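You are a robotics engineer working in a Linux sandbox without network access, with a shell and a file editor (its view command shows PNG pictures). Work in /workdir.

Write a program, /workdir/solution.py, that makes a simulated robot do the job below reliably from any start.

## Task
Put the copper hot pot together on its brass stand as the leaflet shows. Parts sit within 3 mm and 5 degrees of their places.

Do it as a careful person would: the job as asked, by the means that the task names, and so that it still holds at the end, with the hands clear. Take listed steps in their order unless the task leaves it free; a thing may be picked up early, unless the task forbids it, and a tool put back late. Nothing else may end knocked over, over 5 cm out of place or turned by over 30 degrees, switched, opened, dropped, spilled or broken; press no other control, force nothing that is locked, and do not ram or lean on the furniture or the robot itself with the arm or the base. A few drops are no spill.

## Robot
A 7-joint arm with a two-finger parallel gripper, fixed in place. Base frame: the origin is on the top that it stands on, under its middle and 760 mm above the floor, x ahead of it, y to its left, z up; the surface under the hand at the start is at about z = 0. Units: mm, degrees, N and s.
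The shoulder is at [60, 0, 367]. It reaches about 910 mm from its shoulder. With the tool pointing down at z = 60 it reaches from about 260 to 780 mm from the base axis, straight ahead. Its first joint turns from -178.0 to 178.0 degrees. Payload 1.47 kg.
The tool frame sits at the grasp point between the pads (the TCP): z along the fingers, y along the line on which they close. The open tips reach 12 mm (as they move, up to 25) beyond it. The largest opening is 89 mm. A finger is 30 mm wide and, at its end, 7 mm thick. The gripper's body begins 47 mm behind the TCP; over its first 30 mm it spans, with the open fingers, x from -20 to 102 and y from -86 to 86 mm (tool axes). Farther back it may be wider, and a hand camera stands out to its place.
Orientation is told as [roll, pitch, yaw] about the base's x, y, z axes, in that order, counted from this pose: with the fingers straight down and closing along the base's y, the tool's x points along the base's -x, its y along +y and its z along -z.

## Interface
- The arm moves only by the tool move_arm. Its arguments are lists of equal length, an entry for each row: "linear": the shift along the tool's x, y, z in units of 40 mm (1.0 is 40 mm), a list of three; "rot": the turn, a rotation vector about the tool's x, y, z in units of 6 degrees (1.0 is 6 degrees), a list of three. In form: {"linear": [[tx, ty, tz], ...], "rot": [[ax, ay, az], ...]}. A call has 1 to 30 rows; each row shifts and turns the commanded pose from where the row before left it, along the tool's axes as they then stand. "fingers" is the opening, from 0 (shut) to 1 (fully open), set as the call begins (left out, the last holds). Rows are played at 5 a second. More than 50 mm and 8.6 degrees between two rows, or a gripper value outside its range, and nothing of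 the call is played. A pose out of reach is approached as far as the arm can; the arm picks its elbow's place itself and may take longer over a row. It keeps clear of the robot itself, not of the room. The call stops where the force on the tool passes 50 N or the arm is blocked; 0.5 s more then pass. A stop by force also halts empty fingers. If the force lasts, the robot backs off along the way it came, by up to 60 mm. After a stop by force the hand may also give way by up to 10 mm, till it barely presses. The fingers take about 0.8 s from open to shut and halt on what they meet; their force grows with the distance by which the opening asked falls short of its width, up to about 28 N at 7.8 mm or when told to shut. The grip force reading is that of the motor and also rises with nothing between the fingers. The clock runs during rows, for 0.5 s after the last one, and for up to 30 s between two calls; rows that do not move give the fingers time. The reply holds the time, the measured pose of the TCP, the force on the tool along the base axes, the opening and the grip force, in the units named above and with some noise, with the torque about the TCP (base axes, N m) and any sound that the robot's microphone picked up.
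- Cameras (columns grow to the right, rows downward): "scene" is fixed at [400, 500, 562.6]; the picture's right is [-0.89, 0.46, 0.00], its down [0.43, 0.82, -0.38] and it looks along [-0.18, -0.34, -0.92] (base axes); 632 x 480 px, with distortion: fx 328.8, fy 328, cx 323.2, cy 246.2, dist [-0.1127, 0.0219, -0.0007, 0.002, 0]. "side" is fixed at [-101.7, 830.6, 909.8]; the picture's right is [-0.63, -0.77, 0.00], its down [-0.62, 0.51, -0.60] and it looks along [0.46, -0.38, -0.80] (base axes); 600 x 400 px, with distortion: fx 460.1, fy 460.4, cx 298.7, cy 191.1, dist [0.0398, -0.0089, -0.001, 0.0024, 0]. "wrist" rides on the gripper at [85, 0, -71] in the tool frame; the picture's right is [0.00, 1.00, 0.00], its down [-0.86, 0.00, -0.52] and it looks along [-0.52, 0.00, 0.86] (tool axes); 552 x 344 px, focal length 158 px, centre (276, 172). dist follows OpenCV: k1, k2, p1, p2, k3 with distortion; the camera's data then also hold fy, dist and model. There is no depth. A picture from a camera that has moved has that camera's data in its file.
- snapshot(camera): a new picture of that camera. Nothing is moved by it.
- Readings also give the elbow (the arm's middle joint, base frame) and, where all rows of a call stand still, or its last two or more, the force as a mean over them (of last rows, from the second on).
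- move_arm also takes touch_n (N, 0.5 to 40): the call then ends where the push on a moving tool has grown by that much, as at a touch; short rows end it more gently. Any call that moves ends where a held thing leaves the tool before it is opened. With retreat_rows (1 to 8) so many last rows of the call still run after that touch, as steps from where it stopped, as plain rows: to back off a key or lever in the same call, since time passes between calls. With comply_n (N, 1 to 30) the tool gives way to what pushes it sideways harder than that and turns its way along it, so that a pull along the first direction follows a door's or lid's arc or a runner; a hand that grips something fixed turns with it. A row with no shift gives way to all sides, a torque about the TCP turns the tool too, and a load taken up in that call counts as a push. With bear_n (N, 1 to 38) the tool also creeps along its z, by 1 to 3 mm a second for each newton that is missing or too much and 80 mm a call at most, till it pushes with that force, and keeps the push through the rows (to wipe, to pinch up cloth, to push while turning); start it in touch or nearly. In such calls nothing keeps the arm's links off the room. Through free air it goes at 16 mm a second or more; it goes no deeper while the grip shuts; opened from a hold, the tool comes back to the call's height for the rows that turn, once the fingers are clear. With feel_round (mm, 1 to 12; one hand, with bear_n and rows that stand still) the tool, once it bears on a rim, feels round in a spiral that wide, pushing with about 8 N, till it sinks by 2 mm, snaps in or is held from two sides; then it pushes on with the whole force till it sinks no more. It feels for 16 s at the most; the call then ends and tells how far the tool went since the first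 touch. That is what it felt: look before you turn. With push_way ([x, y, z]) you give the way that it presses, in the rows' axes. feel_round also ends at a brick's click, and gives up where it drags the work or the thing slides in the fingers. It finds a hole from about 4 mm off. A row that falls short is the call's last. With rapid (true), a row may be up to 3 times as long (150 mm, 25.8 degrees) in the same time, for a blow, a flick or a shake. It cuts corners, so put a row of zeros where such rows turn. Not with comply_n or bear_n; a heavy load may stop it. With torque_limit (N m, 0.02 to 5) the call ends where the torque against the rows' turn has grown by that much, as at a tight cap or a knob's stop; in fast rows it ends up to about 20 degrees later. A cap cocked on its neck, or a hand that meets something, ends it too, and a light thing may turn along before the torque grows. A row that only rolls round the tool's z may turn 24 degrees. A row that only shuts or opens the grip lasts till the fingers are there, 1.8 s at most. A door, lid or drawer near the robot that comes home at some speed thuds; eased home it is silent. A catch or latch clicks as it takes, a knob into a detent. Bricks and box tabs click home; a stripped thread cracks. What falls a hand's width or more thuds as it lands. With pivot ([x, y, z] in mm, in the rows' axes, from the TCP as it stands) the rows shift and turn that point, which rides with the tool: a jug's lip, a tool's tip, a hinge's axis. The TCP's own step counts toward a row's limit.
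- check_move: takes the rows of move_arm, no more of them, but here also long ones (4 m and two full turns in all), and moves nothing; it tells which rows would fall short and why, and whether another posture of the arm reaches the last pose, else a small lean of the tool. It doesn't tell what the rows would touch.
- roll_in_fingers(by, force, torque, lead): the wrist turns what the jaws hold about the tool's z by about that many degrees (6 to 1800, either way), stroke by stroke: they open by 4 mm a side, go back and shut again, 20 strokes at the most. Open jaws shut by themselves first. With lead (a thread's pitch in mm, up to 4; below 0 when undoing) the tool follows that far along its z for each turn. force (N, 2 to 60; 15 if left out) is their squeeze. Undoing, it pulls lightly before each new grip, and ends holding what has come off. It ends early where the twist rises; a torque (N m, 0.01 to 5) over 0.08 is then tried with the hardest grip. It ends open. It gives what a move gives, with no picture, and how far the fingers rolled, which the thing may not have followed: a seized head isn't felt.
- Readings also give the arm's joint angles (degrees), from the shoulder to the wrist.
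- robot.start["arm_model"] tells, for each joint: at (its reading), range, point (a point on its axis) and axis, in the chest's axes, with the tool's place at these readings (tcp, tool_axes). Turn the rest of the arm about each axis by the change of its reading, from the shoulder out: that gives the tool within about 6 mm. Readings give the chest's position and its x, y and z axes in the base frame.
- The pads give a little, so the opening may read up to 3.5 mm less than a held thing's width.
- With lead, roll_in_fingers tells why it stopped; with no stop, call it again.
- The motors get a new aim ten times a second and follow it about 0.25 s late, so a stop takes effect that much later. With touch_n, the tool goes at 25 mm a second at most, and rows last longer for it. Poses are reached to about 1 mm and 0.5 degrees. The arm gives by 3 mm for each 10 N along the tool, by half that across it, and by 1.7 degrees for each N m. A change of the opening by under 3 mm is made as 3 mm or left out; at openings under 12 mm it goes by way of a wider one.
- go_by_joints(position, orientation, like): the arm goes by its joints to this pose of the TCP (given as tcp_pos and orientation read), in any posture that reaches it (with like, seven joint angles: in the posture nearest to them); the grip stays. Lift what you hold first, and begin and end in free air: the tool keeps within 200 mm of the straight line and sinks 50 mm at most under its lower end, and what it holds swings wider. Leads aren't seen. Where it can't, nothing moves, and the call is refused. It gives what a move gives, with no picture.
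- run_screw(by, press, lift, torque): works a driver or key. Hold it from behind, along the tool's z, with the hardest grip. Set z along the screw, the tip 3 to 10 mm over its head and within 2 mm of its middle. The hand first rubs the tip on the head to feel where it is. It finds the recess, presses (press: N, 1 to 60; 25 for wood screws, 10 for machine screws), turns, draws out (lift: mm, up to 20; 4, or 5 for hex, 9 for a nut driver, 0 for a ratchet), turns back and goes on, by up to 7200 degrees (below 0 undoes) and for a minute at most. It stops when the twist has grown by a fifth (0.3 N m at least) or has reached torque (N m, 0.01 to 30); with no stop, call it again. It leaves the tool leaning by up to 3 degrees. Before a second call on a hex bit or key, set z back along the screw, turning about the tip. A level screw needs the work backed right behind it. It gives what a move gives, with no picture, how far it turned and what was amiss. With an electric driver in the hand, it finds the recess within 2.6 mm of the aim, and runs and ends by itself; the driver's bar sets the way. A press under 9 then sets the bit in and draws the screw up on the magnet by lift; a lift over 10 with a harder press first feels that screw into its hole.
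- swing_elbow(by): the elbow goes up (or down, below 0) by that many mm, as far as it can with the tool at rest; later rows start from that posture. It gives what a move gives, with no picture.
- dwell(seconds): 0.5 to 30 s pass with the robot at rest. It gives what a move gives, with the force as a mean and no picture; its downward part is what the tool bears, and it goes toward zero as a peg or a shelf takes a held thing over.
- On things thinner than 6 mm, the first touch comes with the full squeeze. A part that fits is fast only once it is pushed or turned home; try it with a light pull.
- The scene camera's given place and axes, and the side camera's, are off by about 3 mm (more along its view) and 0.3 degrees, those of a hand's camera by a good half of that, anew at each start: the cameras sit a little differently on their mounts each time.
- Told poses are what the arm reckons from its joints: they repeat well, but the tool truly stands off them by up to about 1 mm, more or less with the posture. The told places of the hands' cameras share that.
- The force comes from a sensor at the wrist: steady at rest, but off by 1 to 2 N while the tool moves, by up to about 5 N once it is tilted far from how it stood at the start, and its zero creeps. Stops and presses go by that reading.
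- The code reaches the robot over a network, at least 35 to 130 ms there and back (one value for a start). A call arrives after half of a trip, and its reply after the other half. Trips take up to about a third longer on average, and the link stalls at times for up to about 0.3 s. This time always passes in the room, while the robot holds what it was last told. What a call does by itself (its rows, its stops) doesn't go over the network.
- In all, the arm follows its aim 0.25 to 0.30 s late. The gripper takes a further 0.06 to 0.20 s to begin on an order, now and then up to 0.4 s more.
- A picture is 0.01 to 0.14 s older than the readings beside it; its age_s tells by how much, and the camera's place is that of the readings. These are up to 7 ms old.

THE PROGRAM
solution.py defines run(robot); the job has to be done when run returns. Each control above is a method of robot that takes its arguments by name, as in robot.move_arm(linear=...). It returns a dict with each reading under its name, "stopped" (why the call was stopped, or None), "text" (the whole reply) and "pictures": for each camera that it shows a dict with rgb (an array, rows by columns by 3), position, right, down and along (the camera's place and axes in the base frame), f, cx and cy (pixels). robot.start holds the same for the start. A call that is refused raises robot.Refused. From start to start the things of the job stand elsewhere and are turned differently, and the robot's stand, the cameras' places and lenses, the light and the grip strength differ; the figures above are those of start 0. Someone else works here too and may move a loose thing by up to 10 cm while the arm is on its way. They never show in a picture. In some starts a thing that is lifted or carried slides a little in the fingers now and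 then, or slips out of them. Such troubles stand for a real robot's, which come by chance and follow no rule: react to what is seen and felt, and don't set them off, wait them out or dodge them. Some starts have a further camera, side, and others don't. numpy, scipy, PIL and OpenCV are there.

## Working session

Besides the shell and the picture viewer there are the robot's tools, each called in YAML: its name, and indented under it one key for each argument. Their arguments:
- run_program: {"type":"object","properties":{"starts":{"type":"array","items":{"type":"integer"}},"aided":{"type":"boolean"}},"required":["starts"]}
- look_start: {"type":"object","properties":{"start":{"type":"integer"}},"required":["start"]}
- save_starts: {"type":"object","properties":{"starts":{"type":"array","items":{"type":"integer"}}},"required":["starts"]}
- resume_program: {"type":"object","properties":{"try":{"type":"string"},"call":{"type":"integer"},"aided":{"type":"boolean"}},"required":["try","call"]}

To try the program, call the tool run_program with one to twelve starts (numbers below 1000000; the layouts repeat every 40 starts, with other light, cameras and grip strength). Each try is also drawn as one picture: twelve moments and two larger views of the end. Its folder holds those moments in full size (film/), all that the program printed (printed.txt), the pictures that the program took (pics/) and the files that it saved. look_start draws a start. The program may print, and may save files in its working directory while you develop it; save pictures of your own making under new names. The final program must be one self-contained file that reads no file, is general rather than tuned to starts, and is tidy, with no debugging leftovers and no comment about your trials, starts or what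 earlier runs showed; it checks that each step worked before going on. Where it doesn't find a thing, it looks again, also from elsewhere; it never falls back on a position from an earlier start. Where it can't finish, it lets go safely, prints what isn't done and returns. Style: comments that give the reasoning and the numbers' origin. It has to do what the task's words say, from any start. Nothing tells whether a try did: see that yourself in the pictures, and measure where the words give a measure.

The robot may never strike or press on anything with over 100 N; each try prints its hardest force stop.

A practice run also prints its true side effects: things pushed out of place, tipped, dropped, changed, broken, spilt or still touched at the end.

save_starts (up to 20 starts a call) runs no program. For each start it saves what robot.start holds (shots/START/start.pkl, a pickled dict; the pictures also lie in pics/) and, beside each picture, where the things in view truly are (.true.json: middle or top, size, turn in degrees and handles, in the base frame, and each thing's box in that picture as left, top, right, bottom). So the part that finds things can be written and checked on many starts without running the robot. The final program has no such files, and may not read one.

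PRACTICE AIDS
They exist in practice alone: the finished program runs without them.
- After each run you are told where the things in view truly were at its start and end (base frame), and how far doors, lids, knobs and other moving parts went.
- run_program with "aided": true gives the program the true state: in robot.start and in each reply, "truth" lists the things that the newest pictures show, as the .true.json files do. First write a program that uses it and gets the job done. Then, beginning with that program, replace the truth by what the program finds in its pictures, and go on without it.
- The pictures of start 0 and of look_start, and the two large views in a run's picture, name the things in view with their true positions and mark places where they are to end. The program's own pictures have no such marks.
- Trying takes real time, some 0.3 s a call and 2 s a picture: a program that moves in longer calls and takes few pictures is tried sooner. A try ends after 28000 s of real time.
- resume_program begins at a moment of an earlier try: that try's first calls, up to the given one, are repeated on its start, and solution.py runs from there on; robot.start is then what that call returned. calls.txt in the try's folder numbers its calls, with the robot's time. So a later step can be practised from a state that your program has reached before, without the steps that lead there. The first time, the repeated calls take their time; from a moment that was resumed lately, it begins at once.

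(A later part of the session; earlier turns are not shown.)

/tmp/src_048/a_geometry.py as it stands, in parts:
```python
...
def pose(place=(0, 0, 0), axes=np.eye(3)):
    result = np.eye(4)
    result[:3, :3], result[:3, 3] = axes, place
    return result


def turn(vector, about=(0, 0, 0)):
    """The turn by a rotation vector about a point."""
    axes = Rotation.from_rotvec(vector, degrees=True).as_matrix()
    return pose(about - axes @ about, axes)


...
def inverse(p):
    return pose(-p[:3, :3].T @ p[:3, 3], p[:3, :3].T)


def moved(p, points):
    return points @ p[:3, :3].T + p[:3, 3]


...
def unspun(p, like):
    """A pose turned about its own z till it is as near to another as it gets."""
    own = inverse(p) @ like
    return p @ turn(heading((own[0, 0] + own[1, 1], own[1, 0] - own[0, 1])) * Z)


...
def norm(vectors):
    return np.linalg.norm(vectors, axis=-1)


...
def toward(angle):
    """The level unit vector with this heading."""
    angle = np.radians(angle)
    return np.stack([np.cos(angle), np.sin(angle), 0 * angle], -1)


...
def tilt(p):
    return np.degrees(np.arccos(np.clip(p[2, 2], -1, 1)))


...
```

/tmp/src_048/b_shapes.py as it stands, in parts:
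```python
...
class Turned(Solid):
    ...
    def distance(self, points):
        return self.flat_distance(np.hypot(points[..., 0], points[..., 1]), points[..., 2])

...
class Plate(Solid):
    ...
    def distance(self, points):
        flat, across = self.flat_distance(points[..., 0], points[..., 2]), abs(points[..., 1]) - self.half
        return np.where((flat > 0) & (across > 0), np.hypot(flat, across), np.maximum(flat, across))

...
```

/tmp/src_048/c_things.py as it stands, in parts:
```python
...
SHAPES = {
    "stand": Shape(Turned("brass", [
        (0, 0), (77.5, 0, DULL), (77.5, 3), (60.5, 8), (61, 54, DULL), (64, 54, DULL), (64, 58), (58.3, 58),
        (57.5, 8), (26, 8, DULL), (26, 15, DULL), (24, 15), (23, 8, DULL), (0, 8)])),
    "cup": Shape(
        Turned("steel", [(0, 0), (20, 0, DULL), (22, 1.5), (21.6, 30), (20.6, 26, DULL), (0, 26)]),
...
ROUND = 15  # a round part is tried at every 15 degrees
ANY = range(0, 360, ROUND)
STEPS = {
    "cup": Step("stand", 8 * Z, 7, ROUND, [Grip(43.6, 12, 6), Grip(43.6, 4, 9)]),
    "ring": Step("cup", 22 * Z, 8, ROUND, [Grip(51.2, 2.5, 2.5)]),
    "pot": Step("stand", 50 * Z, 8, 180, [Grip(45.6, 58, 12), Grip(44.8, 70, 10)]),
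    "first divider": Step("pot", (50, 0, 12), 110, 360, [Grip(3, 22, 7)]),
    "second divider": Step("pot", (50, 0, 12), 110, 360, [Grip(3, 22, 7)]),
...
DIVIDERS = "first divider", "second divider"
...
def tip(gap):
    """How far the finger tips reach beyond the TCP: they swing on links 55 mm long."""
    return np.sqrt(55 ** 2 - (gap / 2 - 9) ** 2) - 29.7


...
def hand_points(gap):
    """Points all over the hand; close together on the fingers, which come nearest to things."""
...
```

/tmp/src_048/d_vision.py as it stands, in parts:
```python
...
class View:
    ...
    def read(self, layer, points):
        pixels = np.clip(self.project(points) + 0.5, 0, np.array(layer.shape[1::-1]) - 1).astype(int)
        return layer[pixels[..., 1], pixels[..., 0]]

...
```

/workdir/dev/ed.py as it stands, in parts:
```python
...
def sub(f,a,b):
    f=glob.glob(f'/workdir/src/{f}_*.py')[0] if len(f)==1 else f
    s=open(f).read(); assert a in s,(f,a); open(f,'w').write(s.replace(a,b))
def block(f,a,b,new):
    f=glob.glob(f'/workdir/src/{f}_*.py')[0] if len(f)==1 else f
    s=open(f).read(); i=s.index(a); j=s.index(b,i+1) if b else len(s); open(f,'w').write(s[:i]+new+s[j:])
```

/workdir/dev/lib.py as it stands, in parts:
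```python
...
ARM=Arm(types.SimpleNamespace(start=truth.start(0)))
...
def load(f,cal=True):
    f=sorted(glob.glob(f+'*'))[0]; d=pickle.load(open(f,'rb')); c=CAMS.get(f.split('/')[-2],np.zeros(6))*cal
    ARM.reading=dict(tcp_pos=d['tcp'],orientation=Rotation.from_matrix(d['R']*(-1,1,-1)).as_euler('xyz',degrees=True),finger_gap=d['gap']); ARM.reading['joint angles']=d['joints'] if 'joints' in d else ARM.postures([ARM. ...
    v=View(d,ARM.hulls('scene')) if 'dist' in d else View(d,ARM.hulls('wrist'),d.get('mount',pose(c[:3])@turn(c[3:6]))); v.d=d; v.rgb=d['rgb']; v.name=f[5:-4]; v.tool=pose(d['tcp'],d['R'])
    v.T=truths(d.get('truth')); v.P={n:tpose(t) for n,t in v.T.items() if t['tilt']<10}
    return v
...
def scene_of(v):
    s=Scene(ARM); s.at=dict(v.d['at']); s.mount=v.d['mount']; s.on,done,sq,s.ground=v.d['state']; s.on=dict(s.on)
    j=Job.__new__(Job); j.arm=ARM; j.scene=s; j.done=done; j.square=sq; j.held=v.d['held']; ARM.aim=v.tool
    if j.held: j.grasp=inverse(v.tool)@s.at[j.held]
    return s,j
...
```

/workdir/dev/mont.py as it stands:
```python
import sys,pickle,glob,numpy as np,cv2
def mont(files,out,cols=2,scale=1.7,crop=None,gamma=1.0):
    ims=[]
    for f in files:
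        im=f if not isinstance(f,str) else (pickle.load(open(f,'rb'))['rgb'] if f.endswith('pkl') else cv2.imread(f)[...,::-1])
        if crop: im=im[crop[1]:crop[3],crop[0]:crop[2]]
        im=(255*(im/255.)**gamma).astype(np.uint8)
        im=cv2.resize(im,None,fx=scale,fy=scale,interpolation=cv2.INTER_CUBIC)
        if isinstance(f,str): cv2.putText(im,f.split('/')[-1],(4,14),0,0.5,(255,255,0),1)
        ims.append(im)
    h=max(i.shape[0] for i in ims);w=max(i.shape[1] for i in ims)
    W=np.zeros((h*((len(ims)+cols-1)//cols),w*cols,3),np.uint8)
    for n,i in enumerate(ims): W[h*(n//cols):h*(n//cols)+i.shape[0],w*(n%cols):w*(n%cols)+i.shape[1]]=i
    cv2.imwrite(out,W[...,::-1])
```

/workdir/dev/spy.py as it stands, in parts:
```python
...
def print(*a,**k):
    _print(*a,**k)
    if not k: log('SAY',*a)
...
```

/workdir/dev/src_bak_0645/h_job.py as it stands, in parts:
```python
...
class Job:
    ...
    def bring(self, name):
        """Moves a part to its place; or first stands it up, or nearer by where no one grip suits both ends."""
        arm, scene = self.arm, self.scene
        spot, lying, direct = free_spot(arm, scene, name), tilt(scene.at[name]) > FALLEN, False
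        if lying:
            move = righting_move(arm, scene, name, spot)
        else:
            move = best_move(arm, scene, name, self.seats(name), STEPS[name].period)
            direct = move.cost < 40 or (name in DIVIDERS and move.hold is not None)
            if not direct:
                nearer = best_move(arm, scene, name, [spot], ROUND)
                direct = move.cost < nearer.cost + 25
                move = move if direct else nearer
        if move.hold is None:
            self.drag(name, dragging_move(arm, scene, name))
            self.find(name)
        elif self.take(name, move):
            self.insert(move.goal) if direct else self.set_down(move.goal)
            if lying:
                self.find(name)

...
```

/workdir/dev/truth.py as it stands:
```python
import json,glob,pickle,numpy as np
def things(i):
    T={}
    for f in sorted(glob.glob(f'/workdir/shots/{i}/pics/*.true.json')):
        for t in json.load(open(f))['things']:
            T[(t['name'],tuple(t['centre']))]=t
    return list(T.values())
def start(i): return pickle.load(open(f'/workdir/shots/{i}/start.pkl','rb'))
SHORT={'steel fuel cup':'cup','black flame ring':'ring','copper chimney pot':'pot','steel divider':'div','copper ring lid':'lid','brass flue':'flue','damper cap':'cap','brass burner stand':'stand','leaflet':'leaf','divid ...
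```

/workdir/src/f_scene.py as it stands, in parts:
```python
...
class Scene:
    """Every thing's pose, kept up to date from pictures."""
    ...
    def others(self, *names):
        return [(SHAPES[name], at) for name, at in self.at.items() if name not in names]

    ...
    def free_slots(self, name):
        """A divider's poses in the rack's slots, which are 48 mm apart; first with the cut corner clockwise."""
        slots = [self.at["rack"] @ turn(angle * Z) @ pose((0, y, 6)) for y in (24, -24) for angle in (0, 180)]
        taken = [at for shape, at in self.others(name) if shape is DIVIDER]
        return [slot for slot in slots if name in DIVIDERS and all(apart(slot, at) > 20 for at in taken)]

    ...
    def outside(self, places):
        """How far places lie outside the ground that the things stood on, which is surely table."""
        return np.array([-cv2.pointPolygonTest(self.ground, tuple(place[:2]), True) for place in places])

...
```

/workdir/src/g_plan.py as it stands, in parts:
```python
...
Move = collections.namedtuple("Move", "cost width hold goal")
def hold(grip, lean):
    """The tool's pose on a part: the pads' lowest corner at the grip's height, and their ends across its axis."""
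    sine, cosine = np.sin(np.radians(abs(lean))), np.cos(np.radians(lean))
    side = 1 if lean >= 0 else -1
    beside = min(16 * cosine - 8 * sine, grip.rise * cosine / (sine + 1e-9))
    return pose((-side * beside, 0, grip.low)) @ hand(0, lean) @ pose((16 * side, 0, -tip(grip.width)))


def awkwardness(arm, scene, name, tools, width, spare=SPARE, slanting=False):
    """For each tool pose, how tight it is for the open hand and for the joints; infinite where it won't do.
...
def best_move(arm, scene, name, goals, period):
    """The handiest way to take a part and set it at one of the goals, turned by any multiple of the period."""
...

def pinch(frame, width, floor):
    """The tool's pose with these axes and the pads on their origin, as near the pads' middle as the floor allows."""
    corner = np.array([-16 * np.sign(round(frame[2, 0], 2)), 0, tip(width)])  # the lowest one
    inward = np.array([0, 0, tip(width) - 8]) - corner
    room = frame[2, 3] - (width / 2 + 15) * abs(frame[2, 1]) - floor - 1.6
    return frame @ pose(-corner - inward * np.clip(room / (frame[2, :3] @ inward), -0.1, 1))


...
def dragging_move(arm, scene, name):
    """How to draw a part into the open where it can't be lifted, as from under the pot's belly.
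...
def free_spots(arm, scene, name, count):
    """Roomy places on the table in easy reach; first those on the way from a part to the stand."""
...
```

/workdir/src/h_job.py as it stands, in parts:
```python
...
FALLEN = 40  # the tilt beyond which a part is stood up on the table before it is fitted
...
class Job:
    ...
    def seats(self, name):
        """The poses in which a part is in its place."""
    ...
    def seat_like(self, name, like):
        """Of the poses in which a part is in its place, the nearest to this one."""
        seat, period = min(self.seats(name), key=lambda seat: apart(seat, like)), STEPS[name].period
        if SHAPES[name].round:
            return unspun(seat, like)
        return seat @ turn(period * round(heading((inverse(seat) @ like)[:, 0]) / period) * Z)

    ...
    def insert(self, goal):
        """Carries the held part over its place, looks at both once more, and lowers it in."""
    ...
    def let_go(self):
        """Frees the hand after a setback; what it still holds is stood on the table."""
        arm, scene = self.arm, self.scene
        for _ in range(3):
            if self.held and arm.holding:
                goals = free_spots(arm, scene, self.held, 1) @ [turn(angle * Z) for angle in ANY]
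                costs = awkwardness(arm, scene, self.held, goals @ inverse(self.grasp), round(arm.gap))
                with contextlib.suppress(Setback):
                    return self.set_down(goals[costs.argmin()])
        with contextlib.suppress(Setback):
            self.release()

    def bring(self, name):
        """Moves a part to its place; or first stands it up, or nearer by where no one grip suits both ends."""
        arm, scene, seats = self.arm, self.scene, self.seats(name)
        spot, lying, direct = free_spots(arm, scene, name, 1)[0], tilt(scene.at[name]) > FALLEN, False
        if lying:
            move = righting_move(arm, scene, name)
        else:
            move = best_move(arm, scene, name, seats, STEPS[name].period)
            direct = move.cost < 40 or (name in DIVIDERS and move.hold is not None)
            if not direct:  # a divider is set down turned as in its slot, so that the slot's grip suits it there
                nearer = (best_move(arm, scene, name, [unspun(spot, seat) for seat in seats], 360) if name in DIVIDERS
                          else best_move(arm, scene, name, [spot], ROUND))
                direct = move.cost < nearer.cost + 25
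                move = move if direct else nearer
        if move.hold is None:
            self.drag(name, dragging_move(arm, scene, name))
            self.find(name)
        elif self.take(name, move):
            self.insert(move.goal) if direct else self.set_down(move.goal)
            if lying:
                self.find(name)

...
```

```bash
cd /workdir; cp /tmp/final_048.py solution.py; grep -v search runs/051_start27/log.txt | cut -c1-220 | sed -n 1,100p; ls -d runs/*start{27,67,107,147,187,227,267,307,347} 2>/dev/null; sed -n 125,211p src/g_plan.py
```

```text
[008 t56 c25] mount [-0.3  1.2  0.4] [ 2.9 -0.3 -0.1] stand [460.  42.  -0.] yaw -0.7 tilt 0.0
[008 t56 c25] move cup 10.5 43.6 ('lean 0', [-4.0, -4.0], '[460.  42.   8.] yaw -4.7 tilt 0.0')
[010 t70 c31] refit cup True [0.82, 0.81] [ 1.   0.3 -0.1] [0. 0. 0.]
[012 t79 c37] take cup True q 0.76 gap 43.9 [-0.6, -0.3, 0.4]
[012 t79 c37]   grasp [-0.3 -0.2 35.9] true-bel [-0.3  0.5 -0.6] tilt 0 yaw 106
[013 t83 c39] refit cup True [0.8, 0.82, 0.82, 0.63, 0.8, 0.05, 0.01] [0. 0. 0.] [0. 0. 0.]
[013 t83 c39] HOVER cup true-bel [-0.2  0.7 -0.8] tilt 0 yaw 102
[013 t89 c41] lower cup -0.1 [0.1, 0.0, 0.4] True gap 43.9 off [0.1 0.1]
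[015 t101 c47] refit stand True [0.86] [-0.2  0.1  0.1] [ 0.  0. -0.]
[015 t101 c47] refit cup True [0.87, 0.87] [0.6 0.2 0.4] [0. 0. 0.]
[015 t101 c47] CHECK cup True [0.8 0.1 0.3] [0. 0. 0.] true-bel [ 1.   0.9 -0.1] tilt 0 yaw 102 -4.7
[015 t101 c47] move ring 11.4 51.2 ('lean 0', [-21.0, -4.0], '[460.6  42.2  30.3] yaw -4.7 tilt 0.0')
[017 t116 c52] refit ring True [0.71, 0.71] [ 1.2  1.4 -0.1] [ 0.  0. -0.]
[018 t123 c56] SAY Setback with the ring: the ring isn't between the fingers.
[022 t152 c69] FIND ring [677.4   9.9   0. ] yaw 1.0 tilt 0.0 true-bel [ 0.5  0.9 -0. ] tilt 0 yaw -127 cpu 10
[024 t173 c73] refit stand True [0.87] [-0.  -0.  -0.2] [ 0.  0. -0.]
[024 t173 c73] move ring 11.4 51.2 ('lean 0', [-0.0, -4.0], '[460.6  42.2  30.2] yaw 10.3 tilt 0.0')
[026 t188 c79] refit ring True [0.71, 0.7] [0.2 0.1 0.2] [ 0.  0. -0.]
[028 t198 c85] take ring True q 0.66 gap 51.3 [0.1, 0.0, 2.9]
[028 t198 c85]   grasp [ 0.  -0.4 26.2] true-bel [0.4 1.4 0.2] tilt 0 yaw -127
[029 t202 c87] refit ring True [0.7, 0.7, 0.7, 0.6, 0.7, 0.5, 0.46] [0. 0. 0.] [0. 0. 0.]
[029 t202 c87] HOVER ring true-bel [-0.2  0.6 -0.1] tilt 0 yaw -118
[029 t208 c89] lower ring 0.1 [-0.2, 0.2, 0.6] True gap 51.3 off [ 0.5 -0.2]
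[031 t220 c95] refit stand True [0.86] [ 0.3 -0.  -0.1] [ 0.  0. -0.]
[031 t220 c95] refit ring True [0.76, 0.75] [ 0.8 -0.1  0.4] [0. 0. 0.]
[031 t220 c95] CHECK ring True [ 0.6 -0.   0.5] [0. 0. 0.] true-bel [1.  0.7 0.6] tilt 0 yaw -118 10.3
[031 t220 c95] move pot 0.0 45.6 ('lean 0', [-24.0, 11.0], '[460.1  42.   49.8] yaw -49.7 tilt 0.0')
[033 t235 c101] refit pot True [0.84, 0.84] [0.7 1.1 0.4] [ 0.   0.  -0.1]
[035 t248 c107] take pot True q 0.78 gap 44.4 [0.0, -0.6, 0.7]
[035 t248 c107]   grasp [ 0.3  0.2 81.5] true-bel [-0.4  1.5  0.4] tilt 0 yaw 141
[036 t253 c109] refit pot True [0.76, 0.79, 0.79, 0.24, 0.42, 0.73, 0.24] [0. 0. 0.] [0. 0. 0.]
[036 t253 c109] HOVER pot true-bel [-0.7  0.9  0.5] tilt 0 yaw 131
[036 t259 c111] lower pot 0.9 [0.2, 0.4, -5.0] True gap 44.4 off [ 0.  -0.1]
[038 t272 c117] refit stand False [0.0] [0. 0. 0.] [0. 0. 0.]
[038 t272 c117] refit pot True [0.83, 0.83] [0.4 0.8 0.7] [0.  0.  0.2]
[038 t272 c117] CHECK pot True [0.4 0.8 0.7] [0.  0.  0.2] true-bel [0.7 0.6 0.5] tilt 0 yaw 131 -49.5
[038 t272 c117] move first divider 8.1 3 ('lean 0', [65.0, 50.0], '[493.    4.8  62.5] yaw -49.5 tilt 0.0')
[040 t289 c123] refit rack True [0.84] [0.7 0.8 0.7] [0.  0.  0.3]
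[040 t289 c123] refit first divider True [0.7, 0.71, 0.56, 0.67, 0.27, 0.45, 0.39, 0.54] [ 0.  -0.2 -0.4] [0. 0. 0.]
[042 t299 c129] take first divider True q 0.55 gap 2.8 [0.2, -0.1, 0.2]
[042 t299 c129]   grasp [ 0.1 -0.7 46.7] true-bel [-0.3  0.7 -0.2] tilt 0 yaw -41
[043 t303 c131] HOVER first divider true-bel [0.1 0.9 5.7] tilt 2 yaw -49
[043 t303 c131] SAY FORCED beside first divider 6.8
[043 t322 c135] lower first divider 5.8 [0.2, -0.1, 0.7] True gap 2.8 off [-0.4  0.4]
[045 t335 c141] refit pot True [0.82] [-0.2  0.1 -0.3] [0. 0. 0.]
[045 t335 c141] refit first divider True [0.33, 0.11, 0.08, 0.15, 0.39, 0.32, 0.48] [  5.    4.1 -18. ] [0.  0.  0.3]
[045 t335 c141] CHECK first divider False [5.  4.1 0. ] [0.  0.  0.3] true-bel [ 1.3 -0.1 -0.3] tilt 0 yaw -49 -49.1
[045 t335 c141] move first divider 18.8 3 ('lean 0', [51.0, 50.0], '[492.8   4.9  62.2] yaw -49.5 tilt 0.0')
[047 t351 c146] refit first divider True [0.54, 0.52] [-0.7  0.7 -0.8] [0. 0. 2.]
[049 t363 c152] take first divider True q 0.71 gap 2.8 [0.4, 0.4, 0.4]
[049 t363 c152]   grasp [ 1.7  0.  46.7] true-bel [ 1.1 -0.2 -1.1] tilt 0 yaw -47
[050 t365 c154] HOVER first divider true-bel [ 0.9  0.5 -1. ] tilt 0 yaw -50
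[050 t385 c158] lower first divider -0.9 [0.1, 0.1, 1.2] True gap 2.8 off [ 0.3 -0.1]
[052 t398 c164] refit pot True [0.83] [-0.2 -0.1 -0.1] [ 0.   0.  -0.2]
[052 t398 c164] refit first divider True [0.44, 0.24, 0.32, 0.42, 0.46, 0.36, 0.33] [ 0.6 -0.3  0. ] [ 0.   0.  -0.2]
[052 t398 c164] CHECK first divider True [ 0.6 -0.3  0. ] [ 0.   0.  -0.2] true-bel [ 1.1 -0.9 -0.5] tilt 0 yaw -50 -49.8
[052 t398 c164] move second divider inf None False
[052 t398 c164] move second divider inf None False
[052 t398 c164] drag second divider inf False
[052 t398 c164] SAY Setback with the second divider: the hand can't get at the second divider.
[056 t433 c176] move second divider 33.4 3 ('lean -30', [-41.0, -41.0], '[488.8 167.4   6.7] yaw 138.6 tilt 0.0')
[056 t450 c183] FIND second divider [488.8 167.4   6.7] yaw 138.6 tilt 0.0 true-bel [-0.8 -0.9  0.7] tilt 0 yaw 139 cpu 1
[058 t460 c188] refit pot True [0.8] [ 0.2 -0.1  0.5] [0.  0.  0.1]
[058 t460 c188] move second divider inf None False
[058 t460 c188] move second divider inf None False
[058 t460 c188] drag second divider inf False
[058 t460 c188] SAY Setback with the second divider: the hand can't get at the second divider.
[062 t493 c200] move second divider 33.4 3 ('lean -30', [-41.0, -41.0], '[488.8 167.4   6.7] yaw 138.6 tilt 0.0')
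[062 t511 c207] FIND second divider [488.8 167.4   6.7] yaw 138.6 tilt 0.0 true-bel [-0.3 -0.1  0.4] tilt 0 yaw 139 cpu 1
[064 t521 c212] refit pot True [0.79] [ 0.  -0.1 -0. ] [ 0.   0.  -0.1]
[064 t521 c212] move second divider inf None False
[064 t521 c212] move second divider inf None False
[064 t521 c212] drag second divider inf False
[064 t521 c212] SAY Setback with the second divider: the hand can't get at the second divider.
[068 t554 c224] move second divider 33.4 3 ('lean -30', [-41.0, -41.0], '[488.8 167.4   6.7] yaw 138.6 tilt 0.0')
[068 t571 c231] FIND second divider [488.8 167.4   6.7] yaw 138.6 tilt 0.0 true-bel [-0.3 -0.1  0.4] tilt 0 yaw 139 cpu 1
[070 t580 c236] refit pot True [0.8] [ 0.1 -0.2  0.1] [0. 0. 0.]
[070 t580 c236] move second divider inf None False
[070 t580 c236] move second divider inf None False
[070 t580 c236] drag second divider inf False
[070 t580 c236] SAY Setback with the second divider: the hand can't get at the second divider.
[074 t613 c248] move second divider 32.7 3 ('lean -30', [-41.0, -41.0], '[488.8 167.4   6.7] yaw 138.6 tilt 0.0')
[074 t631 c255] FIND second divider [488.8 167.4   6.7] yaw 138.6 tilt 0.0 true-bel [-0.3  1.3  0.4] tilt 0 yaw 138 cpu 1
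[076 t641 c260] refit pot True [0.8] [-0.1  0.1  0.1] [0.  0.  0.1]
[076 t641 c260] move second divider inf None False
[076 t641 c260] move second divider inf None False
[076 t641 c260] drag second divider inf False
[076 t641 c260] SAY Setback with the second divider: the hand can't get at the second divider.
[080 t674 c272] move second divider 33.4 3 ('lean -30', [-41.0, -41.0], '[488.8 167.4   6.7] yaw 138.6 tilt 0.0')
[080 t691 c279] FIND second divider [488.8 167.4   6.7] yaw 138.6 tilt 0.0 true-bel [-0.3 -0.1  0.4] tilt 0 yaw 138 cpu 1
[082 t700 c284] refit pot True [0.8] [-0.1  0.  -0. ] [0.  0.  0.1]
[082 t700 c284] move second divider inf None False
[082 t700 c284] move second divider inf None False
[082 t700 c284] drag second divider inf False
[082 t700 c284] SAY Setback with the second divider: the hand can't get at the second divider.
[086 t734 c297] move second divider 33.4 3 ('lean -30', [-41.0, -41.0], '[488.8 167.4   6.7] yaw 138.6 tilt 0.0')
[086 t752 c304] FIND second divider [488.8 167.4   6.7] yaw 138.6 tilt 0.0 true-bel [-0.3 -0.1  0.4] tilt 0 yaw 138 cpu 1
[088 t762 c309] refit pot True [0.79] [ 0.2  0.1 -0.1] [ 0.   0.  -0.1]
[088 t762 c309] move second divider inf None False
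[088 t762 c309] move second divider inf None False
runs/010_start27
runs/011_start27
runs/019_start27
runs/029_start107
runs/033_start307
runs/037_start27
runs/041_start347
runs/043_start27
runs/051_start27
    The hand comes along its fingers and pinches the part, or else sets them, shut, on top of it.
    """
    shape, at, middle = SHAPES[name], scene.at[name], scene.middle(name)
    shifts = toward(np.arange(0, 360, 10))[:, None] * np.arange(0, 91, 6)[:, None]
    points = moved(at, shape.skin[shape.sample]) + 2 * Z + shifts[:, :, None]
    rooms = np.min([other.distance(there, points, 50).min(2) for other, there in scene.others(name)], 0)
    top, floor, best = shape.top(at), max(moved(at, shape.skin)[:, 2].min(), 0), Move(np.inf, None, None, None)
    if rooms[0, 0] < -4 or floor > 22:  # from a slot it would draw the rack along; from above the rack it would fall
        return best
    free = np.minimum.accumulate(rooms, 1) > min(rooms[0, 0], 0) - 1
    free &= scene.outside(middle + shifts.reshape(-1, 3)).reshape(free.shape) < 20
    merits = np.where(free, rooms + 0.02 * norm(shifts), -np.inf)[:, 3:]
    aim = middle + 12 * (name in DIVIDERS) * unit(middle - scene.middle("stand"))  # halfway to a sheet's outer edge
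    touch = top[(norm((top - aim)[:, :2]) - 0.3 * top[:, 2]).argmin()]
    holds = {0: [pinch(pose(touch) @ hand(angle, lean), 0, touch[2] - 1.6)
                 for angle in ANY for lean in range(-30, 61, 15)]}
    for width, _, held in level_pinches(name, at):
        if tilt(at @ held) > 110 and name not in DIVIDERS:  # a flat sheet slides well under the fingers
            holds.setdefault(width, []).append(pinch(at @ held, width, floor))

    def costs(tools, width):
        spare = SPARE if width else 0
        return (awkwardness(arm, scene, name, tools, width, spare, slanting=True)
                + awkwardness(arm, scene, name, tools @ BACK, width, spare))

    for width, tools in holds.items():
        tools = np.array(tools)
        taking = costs(tools, width) + 20 * abs(tools[:, 2, 0]) + (0 if width else 60)  # a round part may roll away
        handy = [i for i in taking.argsort()[:10] if taking[i] < np.inf]
        for i in np.flatnonzero(np.isfinite(merits.max(1))) if handy else ():
            shift = shifts[i, merits[i].argmax() + 3]
            on_the_way = [costs(pose(share * shift) @ tools[handy], width) for share in (0.33, 0.67, 1)]
            cost = taking[handy] + np.mean(on_the_way, 0) - merits[i].max()
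            if cost.min() < best.cost:
                best = Move(cost.min(), width, inverse(at) @ tools[handy[cost.argmin()]], pose(shift) @ at)
    return best


def free_spots(arm, scene, name, count):
    """Roomy places on the table in easy reach; first those on the way from a part to the stand."""
    radius, spots = SHAPES[name].radius, square(arm.foot, 700, 15)
    spots = spots[abs(norm(spots - arm.foot) - 480) < 180]  # where the hand gets down upright
    spots = spots[scene.outside(spots) < -radius]
    skins = np.concatenate([moved(at, shape.skin[::10]) for shape, at in scene.others(name)])
    room = KDTree(skins[:, :2]).query(spots[:, :2])[0] - radius
    cost = norm(spots - scene.middle(name)) + norm(spots - scene.middle("stand")) + 15 * np.maximum(50 - room, 0)
    chosen = []
    for _ in range(count):
        chosen.append(spots[cost.argmin()])
        cost[norm(spots - chosen[-1]) < 80] = np.inf
    return np.array([pose(spot) for spot in chosen])


def route(arm, scene, goal, held=None):
    """Poses that lead the hand, and what it holds, past or over everything to the goal or to above it.

    A part is carried close over the table, and round things rather than over them, so that it
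    does no harm if it falls.
    """
    ends = []
    for end in arm.tool, goal:  # as lean and roll against the arm, so the wrist never turns through its stop
        own = turn(-arm.azimuth(end[:3, 3]) * Z) @ end
        lean = unit(np.cross(own[:3, 2], Z)) * (180 - tilt(own))
        ends.append([*end[:3, 3], *lean, heading((turn(-lean) @ own)[:, 0])])
    chord = (goal - arm.tool)[:3, 3] * (1, 1, 0)
    shares = np.linspace(0, 1, int(max(norm(chord) / 8, abs(np.diff(ends, axis=0)[0, 3:]).max() / 5)) + 2)
    stations = np.linspace(*ends, len(shares))
    body = hand_points(round(arm.gap))
    if held:
        body = np.r_[body, moved(inverse(arm.tool) @ scene.at[held], SHAPES[held].skin[::2])]
    skyline, choices = scene.skyline(held), []
    for bow in (0, 0.15, -0.15, 0.3, -0.3, 0.45, -0.45) if norm(chord) > 100 else (0,):
        places = stations[:, :3] + bow * np.outer(np.sin(np.pi * shares), np.cross(Z, chord))
        way = np.array([pose(place) @ turn(arm.azimuth(place) * Z) @ turn(station[3:6]) @ hand(station[6])
                        for place, station in zip(places, stations)])
        angles, reached = arm.postures(way)
        points = np.concatenate([[moved(p, body) for p in way], arm.underside(angles)], 1)
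        tops = skyline(points)  # the clearance below allows for a part that slides down, and for cut corners
        heights = lowest = places[:, 2] + (tops + np.where(tops > 0, 28, 20) - points[..., 2]).max(1)
        if not held:  # an empty hand keeps above the parts, wherever someone may have put them
            heights = np.maximum(heights, max(min(places[[0, -1], 2]), min(norm(chord), 170)))
        heights = np.minimum(np.maximum.accumulate(heights), np.maximum.accumulate(heights[::-1])[::-1])  # no dips
        way[:, 2, 3] = heights
        cost = (1 + 2.5 * bow ** 2) * heights.mean() + 1000 * (~reached).mean()
        cost += 5 * max(scene.outside(places).max(), 0) if held else 0
        choices.append((cost, [*way, raised(goal, max(lowest[-1] - goal[2, 3], 0))]))
    return min(choices, key=lambda choice: choice[0])[1]
```

```bash
cd /workdir; grep -h "move .* divider" runs/{019_start27,029_start107,037_start27,043_start27}/log.txt | head -12; cat > /tmp/t.py <<'EOF'
exec(open('/workdir/dev/lib.py').read())
n='second divider'
v=load('runs/051_start27/v_059'); s,j=scene_of(v); at=s.at[n]; g=STEPS[n].grips[0]; seat=j.seats(n)[0]
for lean in 0,7,-7,15,-15,30,-30:
  H=np.array([turn(sp*Z)@hold(g,lean) for sp in (0,180)])
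  print(lean,awkwardness(ARM,s,n,at@H,3),awkwardness(ARM,s,n,seat@H,3))
for sp in 0,180:
  own=(tip(3)-tip(19))*Z+hand_points(19); T=at@turn(sp*Z)@hold(g,0); need=np.minimum(1.5+.15*(tip(3)-own[:,2]),7)
  for m,p in s.at.items():
    if m==n: continue
    d=np.array([SHAPES[m].distance(p,moved(T,own)+h*Z) for h in range(0,80,10)]); k=np.unravel_index((d/need).argmin(),d.shape)
    if d[k]<20: print(sp,m,round(d[k],1),need[k[1]],own[k[1]],k[0]*10,moved(inverse(p)@T,own[k[1]]))
sp=free_spots(ARM,s,n,6)
for p in sp:
  m=best_move(ARM,s,n,[unspun(p,seat)],360); print(p[:2,3],m.cost)
EOF
python /tmp/t.py
```

```text
[033 t242 c102] move first divider 8.1 3 ('lean 0', [65.0, 52.0], '[491.3   2.9  62.5] yaw -51.8 tilt 0.0')
[040 t304 c125] move first divider inf None False
[042 t323 c132] move first divider inf None False
[044 t338 c138] move first divider inf None False
[046 t354 c144] move first divider 19.4 3 ('lean 0', [64.0, 52.0], '[491.2   3.4  62.2] yaw -51.6 tilt 0.0')
[051 t389 c159] move first divider inf None False
[053 t406 c165] move first divider inf None False
[055 t422 c171] move first divider inf None False
[029 t212 c91] move first divider inf None False
[029 t212 c91] move first divider 26.8 3 ('lean -30', [-41.0, 36.0], '[619.9  64.9   0. ] yaw -51.7 tilt 0.0')
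[033 t257 c112] move first divider 8.4 3 ('lean 0', [58.0, 52.0], '[492.3   1.1  62.3] yaw -51.7 tilt 0.0')
[040 t313 c137] move second divider 12.3 3 ('lean 0', [65.0, -116.0], '[430.4  79.7  62.3] yaw 128.2 tilt 0.0')
0 [inf inf] [12.22  7.83]
7 [inf inf] [  inf 12.84]
-7 [inf inf] [14.06   inf]
15 [inf inf] [inf inf]
-15 [inf inf] [inf inf]
30 [  inf 15.67] [inf inf]
-30 [8.2 inf] [inf inf]
0 pot -1.4 7.0 [ -9.   -52.78 -44.21] 10 [-60.02  51.51  47.19]
180 pot -1.4 7.0 [  9.    52.78 -44.21] 10 [-60.02  51.51  47.19]
[620.  65.] inf
[605. -25.] inf
[ 530. -100.] inf
[ 440. -115.] inf
[ 635. -100.] 60.475649951317145
[320. 320.] 62.07371360492181
```

View /workdir/runs/051_start27/film.png

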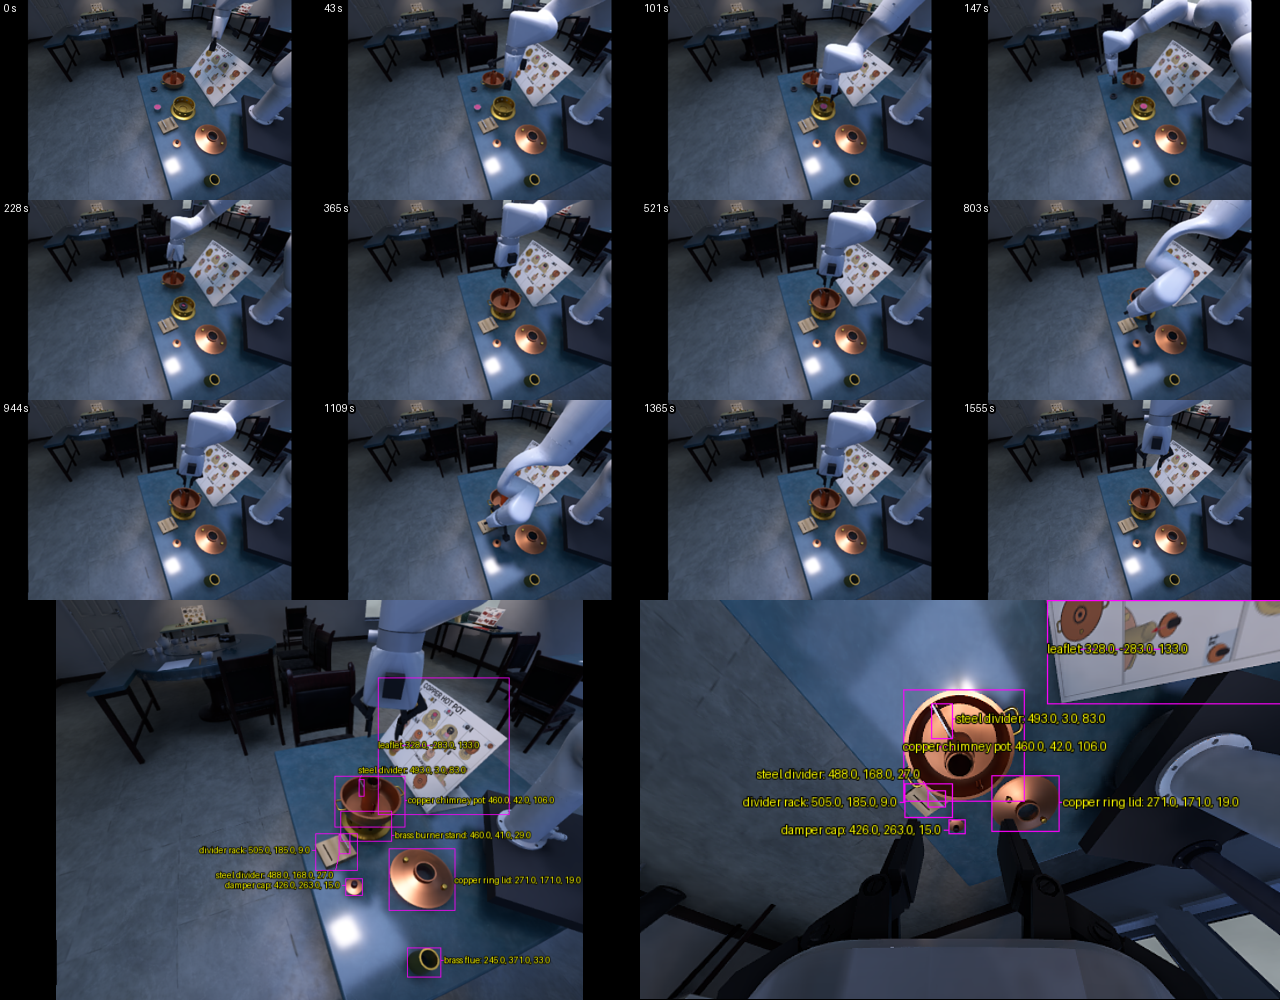

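```bash
cd /workdir; cat > /tmp/lay.py <<'EOF'
exec(open('/workdir/dev/lib.py').read())
L={}
for run in sorted(glob.glob('runs/0[2-5]*_start*')):
    fs=sorted(glob.glob(run+'/v_0*_take.pkl'))
    if not fs: continue
    try: d=pickle.load(open(fs[0],'rb'))
    except Exception: continue
    if 'state' in d and not d['state'][1] and d['state'][3] is not None and len(d['at'])==12: L[int(run.split('start')[1])%40]=(d['at'],d['state'],run)
print(sorted(L),len(L)); pickle.dump(L,open('/tmp/layouts.pkl','wb'))
EOF
python /tmp/lay.py
```

```text
[1, 2, 3, 4, 5, 6, 7, 9, 10, 11, 12, 13, 14, 15, 16, 17, 18, 19, 20, 21, 22, 23, 24, 25, 26, 27, 28, 29, 30, 31, 32, 33, 34, 35, 36, 37, 38, 39] 38
```

```bash
cd /workdir; cat > /tmp/e4.py <<'EOF'
import sys; sys.path.insert(0,'/workdir/dev')
from ed import *
sub('g','''def pinch(frame, width, floor):''','''def stopover_move(arm, scene, name):
    """How to stand a part on the table where the upright hand can take it anew."""
    grip, best = STEPS[name].grips[0], Move(np.inf, None, None, None)
    for rank, spot in enumerate(free_spots(arm, scene, name, 6)):
        if 10 * rank >= best.cost:  # the later spots are farther out of the way
            break
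        goals = spot @ [turn(angle * Z) for angle in ANY]
        onward = awkwardness(arm, scene, name, goals @ hold(grip, 0), grip.width)
        if name in DIVIDERS:  # it can be held only by its faces, so its heading must suit the next grip
            move = best_move(arm, scene, name, goals[onward < onward.min() + 10], 360)
        else:
            move = best_move(arm, scene, name, [spot], ROUND)
        if move.cost + onward.min() + 10 * rank < best.cost:
            best = move._replace(cost=move.cost + onward.min() + 10 * rank)
    return best


def pinch(frame, width, floor):''')
sub('h','''        spot, lying, direct = free_spots(arm, scene, name, 1)[0], tilt(scene.at[name]) > FALLEN, False
''','''        lying, direct = tilt(scene.at[name]) > FALLEN, False
''')
block('h','''            if not direct:  # a divider is set down''','''                direct = move.cost < nearer.cost + 25''','''            if not direct:
                nearer = stopover_move(arm, scene, name)
''')
sub('h','''        arm, scene, seats = self.arm, self.scene, self.seats(name)
        lying''','''        arm, scene = self.arm, self.scene
        lying''')
sub('h','best_move(arm, scene, name, seats, STEPS','best_move(arm, scene, name, self.seats(name), STEPS')
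EOF
python /tmp/e4.py; grep -n -A24 "def bring" src/h_job.py
cat > /tmp/plansweep.py <<'EOF'
exec(open('/workdir/dev/lib.py').read())
L=pickle.load(open('/tmp/layouts.pkl','rb'))
def old(arm,scene,name,seats):
    spot=free_spots(arm, scene, name, 1)[0]
    return (best_move(arm, scene, name, [unspun(spot, seat) for seat in seats], 360) if name in DIVIDERS else best_move(arm, scene, name, [spot], ROUND))
def work(a):
    lay,seed,shove=a; at,state,run=L[lay]; rng=np.random.default_rng(lay*100+seed)
    s=Scene(ARM); s.at={n:(p if n=='pedestal' else pose(rng.normal(size=3)*(1.2,1.2,0))@p) for n,p in at.items() if n not in DIVIDERS}; s.ground=state[3]
    s.at['rack']=s.at['rack']@turn(180*(seed%2)*Z)
    for n in DIVIDERS: s.at[n],s.on[n]=s.free_slots(n)[0],'rack'
    j=Job.__new__(Job); j.arm=ARM; j.scene=s; j.done=[]; j.square=state[2]+rng.normal(); j.held=None; out=[]
    if shove:
        for _ in range(200):
            n=rng.choice(['cup','ring','pot','lid','flue','cap']); to=pose(rng.uniform(40,100)*toward(rng.uniform(0,360)))@s.at[n]; sk=moved(to,SHAPES[n].skin[::4])
            if min(sh.distance(p,sk).min() for sh,p in s.others(n))>20 and s.outside([to[:3,3]])[0]<10: s.move(n,to); shove=n; break
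    for name in STEPS:
        for k in range(3):
            move=best_move(ARM,s,name,j.seats(name),STEPS[name].period)
            direct = move.cost < 40 or (name in DIVIDERS and move.hold is not None)
            if not direct:
                t=time.process_time(); nearer=stopover_move(ARM,s,name); t=time.process_time()-t; o=old(ARM,s,name,j.seats(name))
                direct=move.cost<nearer.cost+25
                out.append(f"{name}: direct {move.cost:.0f} old {o.cost:.0f} new {nearer.cost:.0f} ({t:.0f}s){' D' if direct else ''}")
                move=move if direct else nearer
            if move.hold is None: out.append('DEAD'); break
            s.on.pop(name,None); s.at[name]=move.goal
            if direct: break
        else: out.append('LOOP')
        s.at[name]=j.seat_like(name,s.at[name]); j.done.append(name); s.on[name]=STEPS[name].base
    if out: print(lay,seed,shove,'; '.join(out),flush=True)
if __name__=='__main__':
    import multiprocessing as mp
    with mp.Pool(2) as p: p.map(work,eval(sys.argv[1]),1)
EOF
time OMP_NUM_THREADS=1 OPENBLAS_NUM_THREADS=1 python /tmp/plansweep.py "[(l,s,0) for l in sorted(L) for s in (0,1)]"
```

```text
443:    def bring(self, name):
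444-        """Moves a part to its place; or first stands it up, or nearer by where no one grip suits both ends."""
445-        arm, scene = self.arm, self.scene
446-        lying, direct = tilt(scene.at[name]) > FALLEN, False
447-        if lying:
448-            move = righting_move(arm, scene, name)
449-        else:
450-            move = best_move(arm, scene, name, self.seats(name), STEPS[name].period)
451-            direct = move.cost < 40 or (name in DIVIDERS and move.hold is not None)
452-            if not direct:
453-                nearer = stopover_move(arm, scene, name)
454-                direct = move.cost < nearer.cost + 25
455-                move = move if direct else nearer
456-        if move.hold is None:
457-            self.drag(name, dragging_move(arm, scene, name))
458-            self.find(name)
459-        elif self.take(name, move):
460-            self.insert(move.goal) if direct else self.set_down(move.goal)
461-            if lying:
462-                self.find(name)
463-
464-    def fit_part(self, name):
465-        """Brings a part to its place till it is seen to sit there."""
466-        trouble = None
467-        for _ in range(TRIES):
4 0 0 cup: direct inf old 6 new 6 (0s)
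4 1 0 cup: direct inf old 6 new 6 (0s)
10 0 0 first divider: direct inf old 13 new 13 (0s)
18 0 0 cup: direct inf old 13 new 13 (1s)
18 1 0 cup: direct inf old 12 new 12 (1s)
19 0 0 cup: direct inf old 6 new 6 (0s)
19 1 0 cup: direct inf old 6 new 6 (0s)
22 0 0 cup: direct inf old 6 new 6 (0s); ring: direct 41 old 48 new 54 (2s) D
22 1 0 cup: direct inf old 6 new 6 (0s); ring: direct inf old inf new inf (2s); DEAD
27 0 0 second divider: direct inf old inf new 27 (1s)
27 1 0 first divider: direct inf old 28 new 27 (1s)
28 0 0 cup: direct inf old 7 new 7 (0s)
28 1 0 cup: direct inf old 7 new 7 (0s)
30 0 0 cup: direct inf old 6 new 6 (0s); ring: direct inf old inf new inf (2s); DEAD
30 1 0 cup: direct inf old 7 new 8 (0s); ring: direct inf old inf new inf (2s); DEAD
36 0 0 cup: direct inf old 6 new 6 (0s); ring: direct inf old 46 new 51 (2s)
36 1 0 cup: direct inf old 7 new 7 (0s); ring: direct inf old 46 new 52 (2s)
37 0 0 cup: direct inf old 6 new 6 (0s); ring: direct inf old inf new inf (2s); DEAD
37 1 0 cup: direct inf old 6 new 6 (0s); ring: direct inf old inf new inf (2s); DEAD
real	0m44.516s
user	1m24.136s
sys	0m0.115s
```

```bash
cd /workdir; python - <<'EOF'
s=open('/tmp/plansweep.py').read()
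s=s.replace("if move.hold is None: out.append('DEAD'); break","""if move.hold is None:
                move=dragging_move(ARM,s,name); out.append(f'drag {move.cost:.0f} r{norm(s.at[name][:2,3]-ARM.foot[:2]):.0f}')
                if move.hold is None: out.append('DEAD'); break""").replace("range(3):","range(4):")
open('/tmp/plansweep.py','w').write(s)
EOF
export OMP_NUM_THREADS=1 OPENBLAS_NUM_THREADS=1; time python /tmp/plansweep.py "[(l,s,0) for l in (10,22,27,30,36,37) for s in range(8)]" | cut -c1-230 | sort -n
```

```text
10 0 0 first divider: direct inf old 13 new 13 (0s)
10 4 0 first divider: direct inf old 13 new 13 (0s)
10 5 0 second divider: direct inf old 19 new 13 (0s)
22 0 0 cup: direct inf old 6 new 6 (0s); ring: direct 41 old 48 new 54 (2s) D
22 1 0 cup: direct inf old 6 new 6 (0s); ring: direct inf old inf new inf (2s); drag 20 r812
22 2 0 cup: direct inf old 6 new 6 (0s); ring: direct inf old 58 new 64 (2s)
22 3 0 cup: direct inf old 6 new 6 (0s); ring: direct 41 old 48 new 53 (2s) D
22 4 0 cup: direct inf old 6 new 6 (0s)
22 5 0 cup: direct inf old 6 new 6 (0s); ring: direct inf old inf new inf (2s); drag 20 r811
22 6 0 cup: direct inf old 6 new 6 (0s); ring: direct inf old inf new inf (2s); drag 20 r811
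22 7 0 cup: direct inf old 6 new 6 (0s); ring: direct inf old inf new inf (2s); drag 20 r811
27 0 0 second divider: direct inf old inf new 27 (1s)
27 1 0 first divider: direct inf old 28 new 27 (1s)
27 2 0 second divider: direct inf old inf new 26 (1s)
27 3 0 first divider: direct inf old 26 new 25 (1s)
27 4 0 second divider: direct inf old inf new 26 (1s)
27 5 0 first divider: direct inf old 27 new 26 (1s)
27 6 0 second divider: direct inf old inf new 25 (1s)
27 7 0 first divider: direct inf old 26 new 25 (1s)
30 0 0 cup: direct inf old 6 new 6 (0s); ring: direct inf old inf new inf (2s); drag 1 r821
30 1 0 cup: direct inf old 7 new 8 (0s); ring: direct inf old inf new inf (2s); drag 56 r825
30 2 0 cup: direct inf old 7 new 7 (0s); ring: direct inf old inf new inf (2s); drag 3 r821
30 3 0 cup: direct inf old 7 new 7 (0s); ring: direct inf old inf new inf (2s); drag 9 r823; ring: direct inf old inf new 81 (2s)
30 4 0 cup: direct inf old 6 new 6 (0s); ring: direct inf old inf new inf (2s); drag 56 r825
30 5 0 cup: direct inf old 6 new 6 (0s); ring: direct inf old inf new inf (2s); drag 2 r823
30 6 0 cup: direct inf old 6 new 6 (0s); ring: direct inf old inf new inf (2s); drag 56 r825
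30 7 0 cup: direct inf old 6 new 6 (0s); ring: direct inf old inf new inf (2s); drag 56 r825
36 0 0 cup: direct inf old 6 new 6 (0s); ring: direct inf old 46 new 51 (2s)
36 1 0 cup: direct inf old 7 new 7 (0s); ring: direct inf old 46 new 52 (2s)
36 2 0 cup: direct inf old 6 new 6 (0s); ring: direct inf old 47 new 52 (2s)
36 3 0 cup: direct inf old 6 new 6 (0s); ring: direct inf old 49 new 54 (2s)
36 4 0 cup: direct inf old 6 new 6 (0s); ring: direct inf old 46 new 52 (2s)
36 5 0 cup: direct inf old 6 new 6 (0s); ring: direct inf old inf new inf (2s); drag 3 r811
36 6 0 cup: direct inf old 7 new 7 (0s); ring: direct inf old 47 new 52 (2s)
36 7 0 cup: direct inf old 6 new 6 (0s); ring: direct inf old 48 new 54 (2s)
37 0 0 cup: direct inf old 6 new 6 (0s); ring: direct inf old inf new inf (2s); drag 44 r822
37 1 0 cup: direct inf old 6 new 6 (0s); ring: direct inf old inf new inf (2s); drag 36 r827; ring: direct inf old inf new inf (2s); drag 29 r809
37 2 0 cup: direct inf old 6 new 6 (0s); ring: direct inf old inf new inf (2s); drag 45 r825
37 3 0 cup: direct inf old 6 new 6 (0s); ring: direct inf old inf new inf (2s); drag 45 r824
37 4 0 cup: direct inf old 6 new 6 (0s); ring: direct inf old inf new inf (2s); drag 45 r824
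37 5 0 cup: direct inf old 6 new 6 (0s); ring: direct inf old inf new inf (2s); drag 44 r824
37 6 0 ring: direct inf old inf new inf (2s); drag 55 r828
37 7 0 cup: direct inf old 6 new 6 (0s); ring: direct inf old inf new inf (2s); drag 45 r825
real	2m7.564s
user	3m57.100s
sys	0m4.005s
```

```bash
cd /workdir; export OMP_NUM_THREADS=1 OPENBLAS_NUM_THREADS=1; time python /tmp/plansweep.py "[(l,s,1) for l in sorted(L) for s in range(10,20)]" > /tmp/shove.txt; wc -l /tmp/shove.txt; grep -E "DEAD|LOOP" /tmp/shove.txt | cut -c1-260
```

```text
95 /tmp/shove.txt
16 18 pot ring: direct inf old inf new inf (2s); drag inf r768; DEAD
37 17 pot cup: direct inf old 6 new 6 (0s); ring: direct inf old inf new inf (2s); drag inf r828; DEAD
real	4m28.139s
user	8m38.575s
sys	0m5.297s
```

```bash
cd /workdir; cat src/*.py > solution.py; python -m py_compile solution.py; awk 'length>120' solution.py; grep -nE "truth|pickle|open\(|FORCED" solution.py; python -m pyflakes solution.py 2>&1 | head; md5sum solution.py; cp solution.py /tmp/final_052.py; cp -r src /tmp/src_052; diff /tmp/final_048.py solution.py
```

```text
python3.13: No module named pyflakes
ded38d71be1cb118b6662d7af43c84f8  solution.py
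950c950,953
<         """Finds how the hand's camera sits on its mount, from pictures of the stand taken all round."""
---
>         """Finds how the hand's camera sits on its mount, from pictures of the stand taken all round.
> 
>         Tells the quality of the picture that suits the result worst.
>         """
961c964,966
<         sightings(align(sightings, np.zeros(9), (5, 3, 2, 1.5)))
---
>         # The two errors together may come to 10 mm, which from this near is 12 pixels.
>         found = sightings(align(sightings, np.zeros(9), (12, 8, 5, 3, 2, 1.5)))
>         return min(quality(shape, at, [view], others) for view, shape, at, _ in found)
1026a1032,1033
>     # A divider up in the pot may stand beside its ribs; there the fingers clear the wall only 2 mm farther in.
>     inward = pose(-2 * X) if name in DIVIDERS and scene.at[name][2, 3] > 50 else pose()
1033c1040
<             holds = [turn(spin * Z) @ hold(grip, lean) for spin in spins]
---
>             holds = [inward @ turn(spin * Z) @ hold(grip, lean) for spin in spins]
1045a1053,1069
> def stopover_move(arm, scene, name):
>     """How to stand a part on the table where the upright hand can take it anew."""
>     grip, best = STEPS[name].grips[0], Move(np.inf, None, None, None)
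>     for rank, spot in enumerate(free_spots(arm, scene, name, 6)):
>         if 10 * rank >= best.cost:  # the later spots are farther out of the way
>             break
>         goals = spot @ [turn(angle * Z) for angle in ANY]
>         onward = awkwardness(arm, scene, name, goals @ hold(grip, 0), grip.width)
>         if name in DIVIDERS:  # it can be held only by its faces, so its heading must suit the next grip
>             move = best_move(arm, scene, name, goals[onward < onward.min() + 10], 360)
>         else:
>             move = best_move(arm, scene, name, [spot], ROUND)
>         if move.cost + onward.min() + 10 * rank < best.cost:
>             best = move._replace(cost=move.cost + onward.min() + 10 * rank)
>     return best
> 
> 
1294c1318
<         """Takes the pictures for Scene.calibrate; anew, if someone moves the stand meanwhile."""
---
>         """Takes the pictures for Scene.calibrate; anew, if they disagree or someone moves the stand meanwhile."""
1296c1320
<         for _ in range(3):
---
>         for enough in SURE, SURE, SURE, SEEN:  # a poor camera never gives more
1302,1304c1326,1328
<             if apart(scene.at["stand"], before) < 8:
<                 return scene.calibrate(views)
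<         raise Stuck("the stand doesn't stay in one place")
---
>             if apart(scene.at["stand"], before) < 8 and scene.calibrate(views) > enough:
>                 return
>         raise Stuck("the pictures of the stand don't agree")
1611c1635
<         if name in DIVIDERS:  # between its ribs it can only stand too high; it mirrors the pot, so it shows faintly
---
>         if name in DIVIDERS:  # it mirrors the pot and shows faintly, so only the ways it can stand are compared
1615c1639,1643
<             seen = scene.refit(name, views, (0.5, 0.5, 0, 0, 0, 1)) or self.feel_for(name, seat)
---
>             # An end that has missed its pair of ribs stands 6.6 mm to one side; the pairs are 48 mm apart.
>             beside = [seat @ pose((inner + outer) / 2 * Y) @ turn(heading((48, outer - inner)) * Z)
>                       for inner, outer in itertools.product((-6.6, 0, 6.6), repeat=2) if inner + outer]
>             seen = (scene.refit(name, views, (0.5, 0.5, 0, 0, 0, 1), margin=0.07, elsewhere=beside)
>                     or self.feel_for(name, seat))
1636,1637c1664,1665
<         arm, scene, seats = self.arm, self.scene, self.seats(name)
<         spot, lying, direct = free_spots(arm, scene, name, 1)[0], tilt(scene.at[name]) > FALLEN, False
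---
>         arm, scene = self.arm, self.scene
>         lying, direct = tilt(scene.at[name]) > FALLEN, False
1641c1669
<             move = best_move(arm, scene, name, seats, STEPS[name].period)
---
>             move = best_move(arm, scene, name, self.seats(name), STEPS[name].period)
1643,1645c1671,1672
<             if not direct:  # a divider is set down turned as in its slot, so that the slot's grip suits it there
<                 nearer = (best_move(arm, scene, name, [unspun(spot, seat) for seat in seats], 360) if name in DIVIDERS
<                           else best_move(arm, scene, name, [spot], ROUND))
---
>             if not direct:
>                 nearer = stopover_move(arm, scene, name)
```

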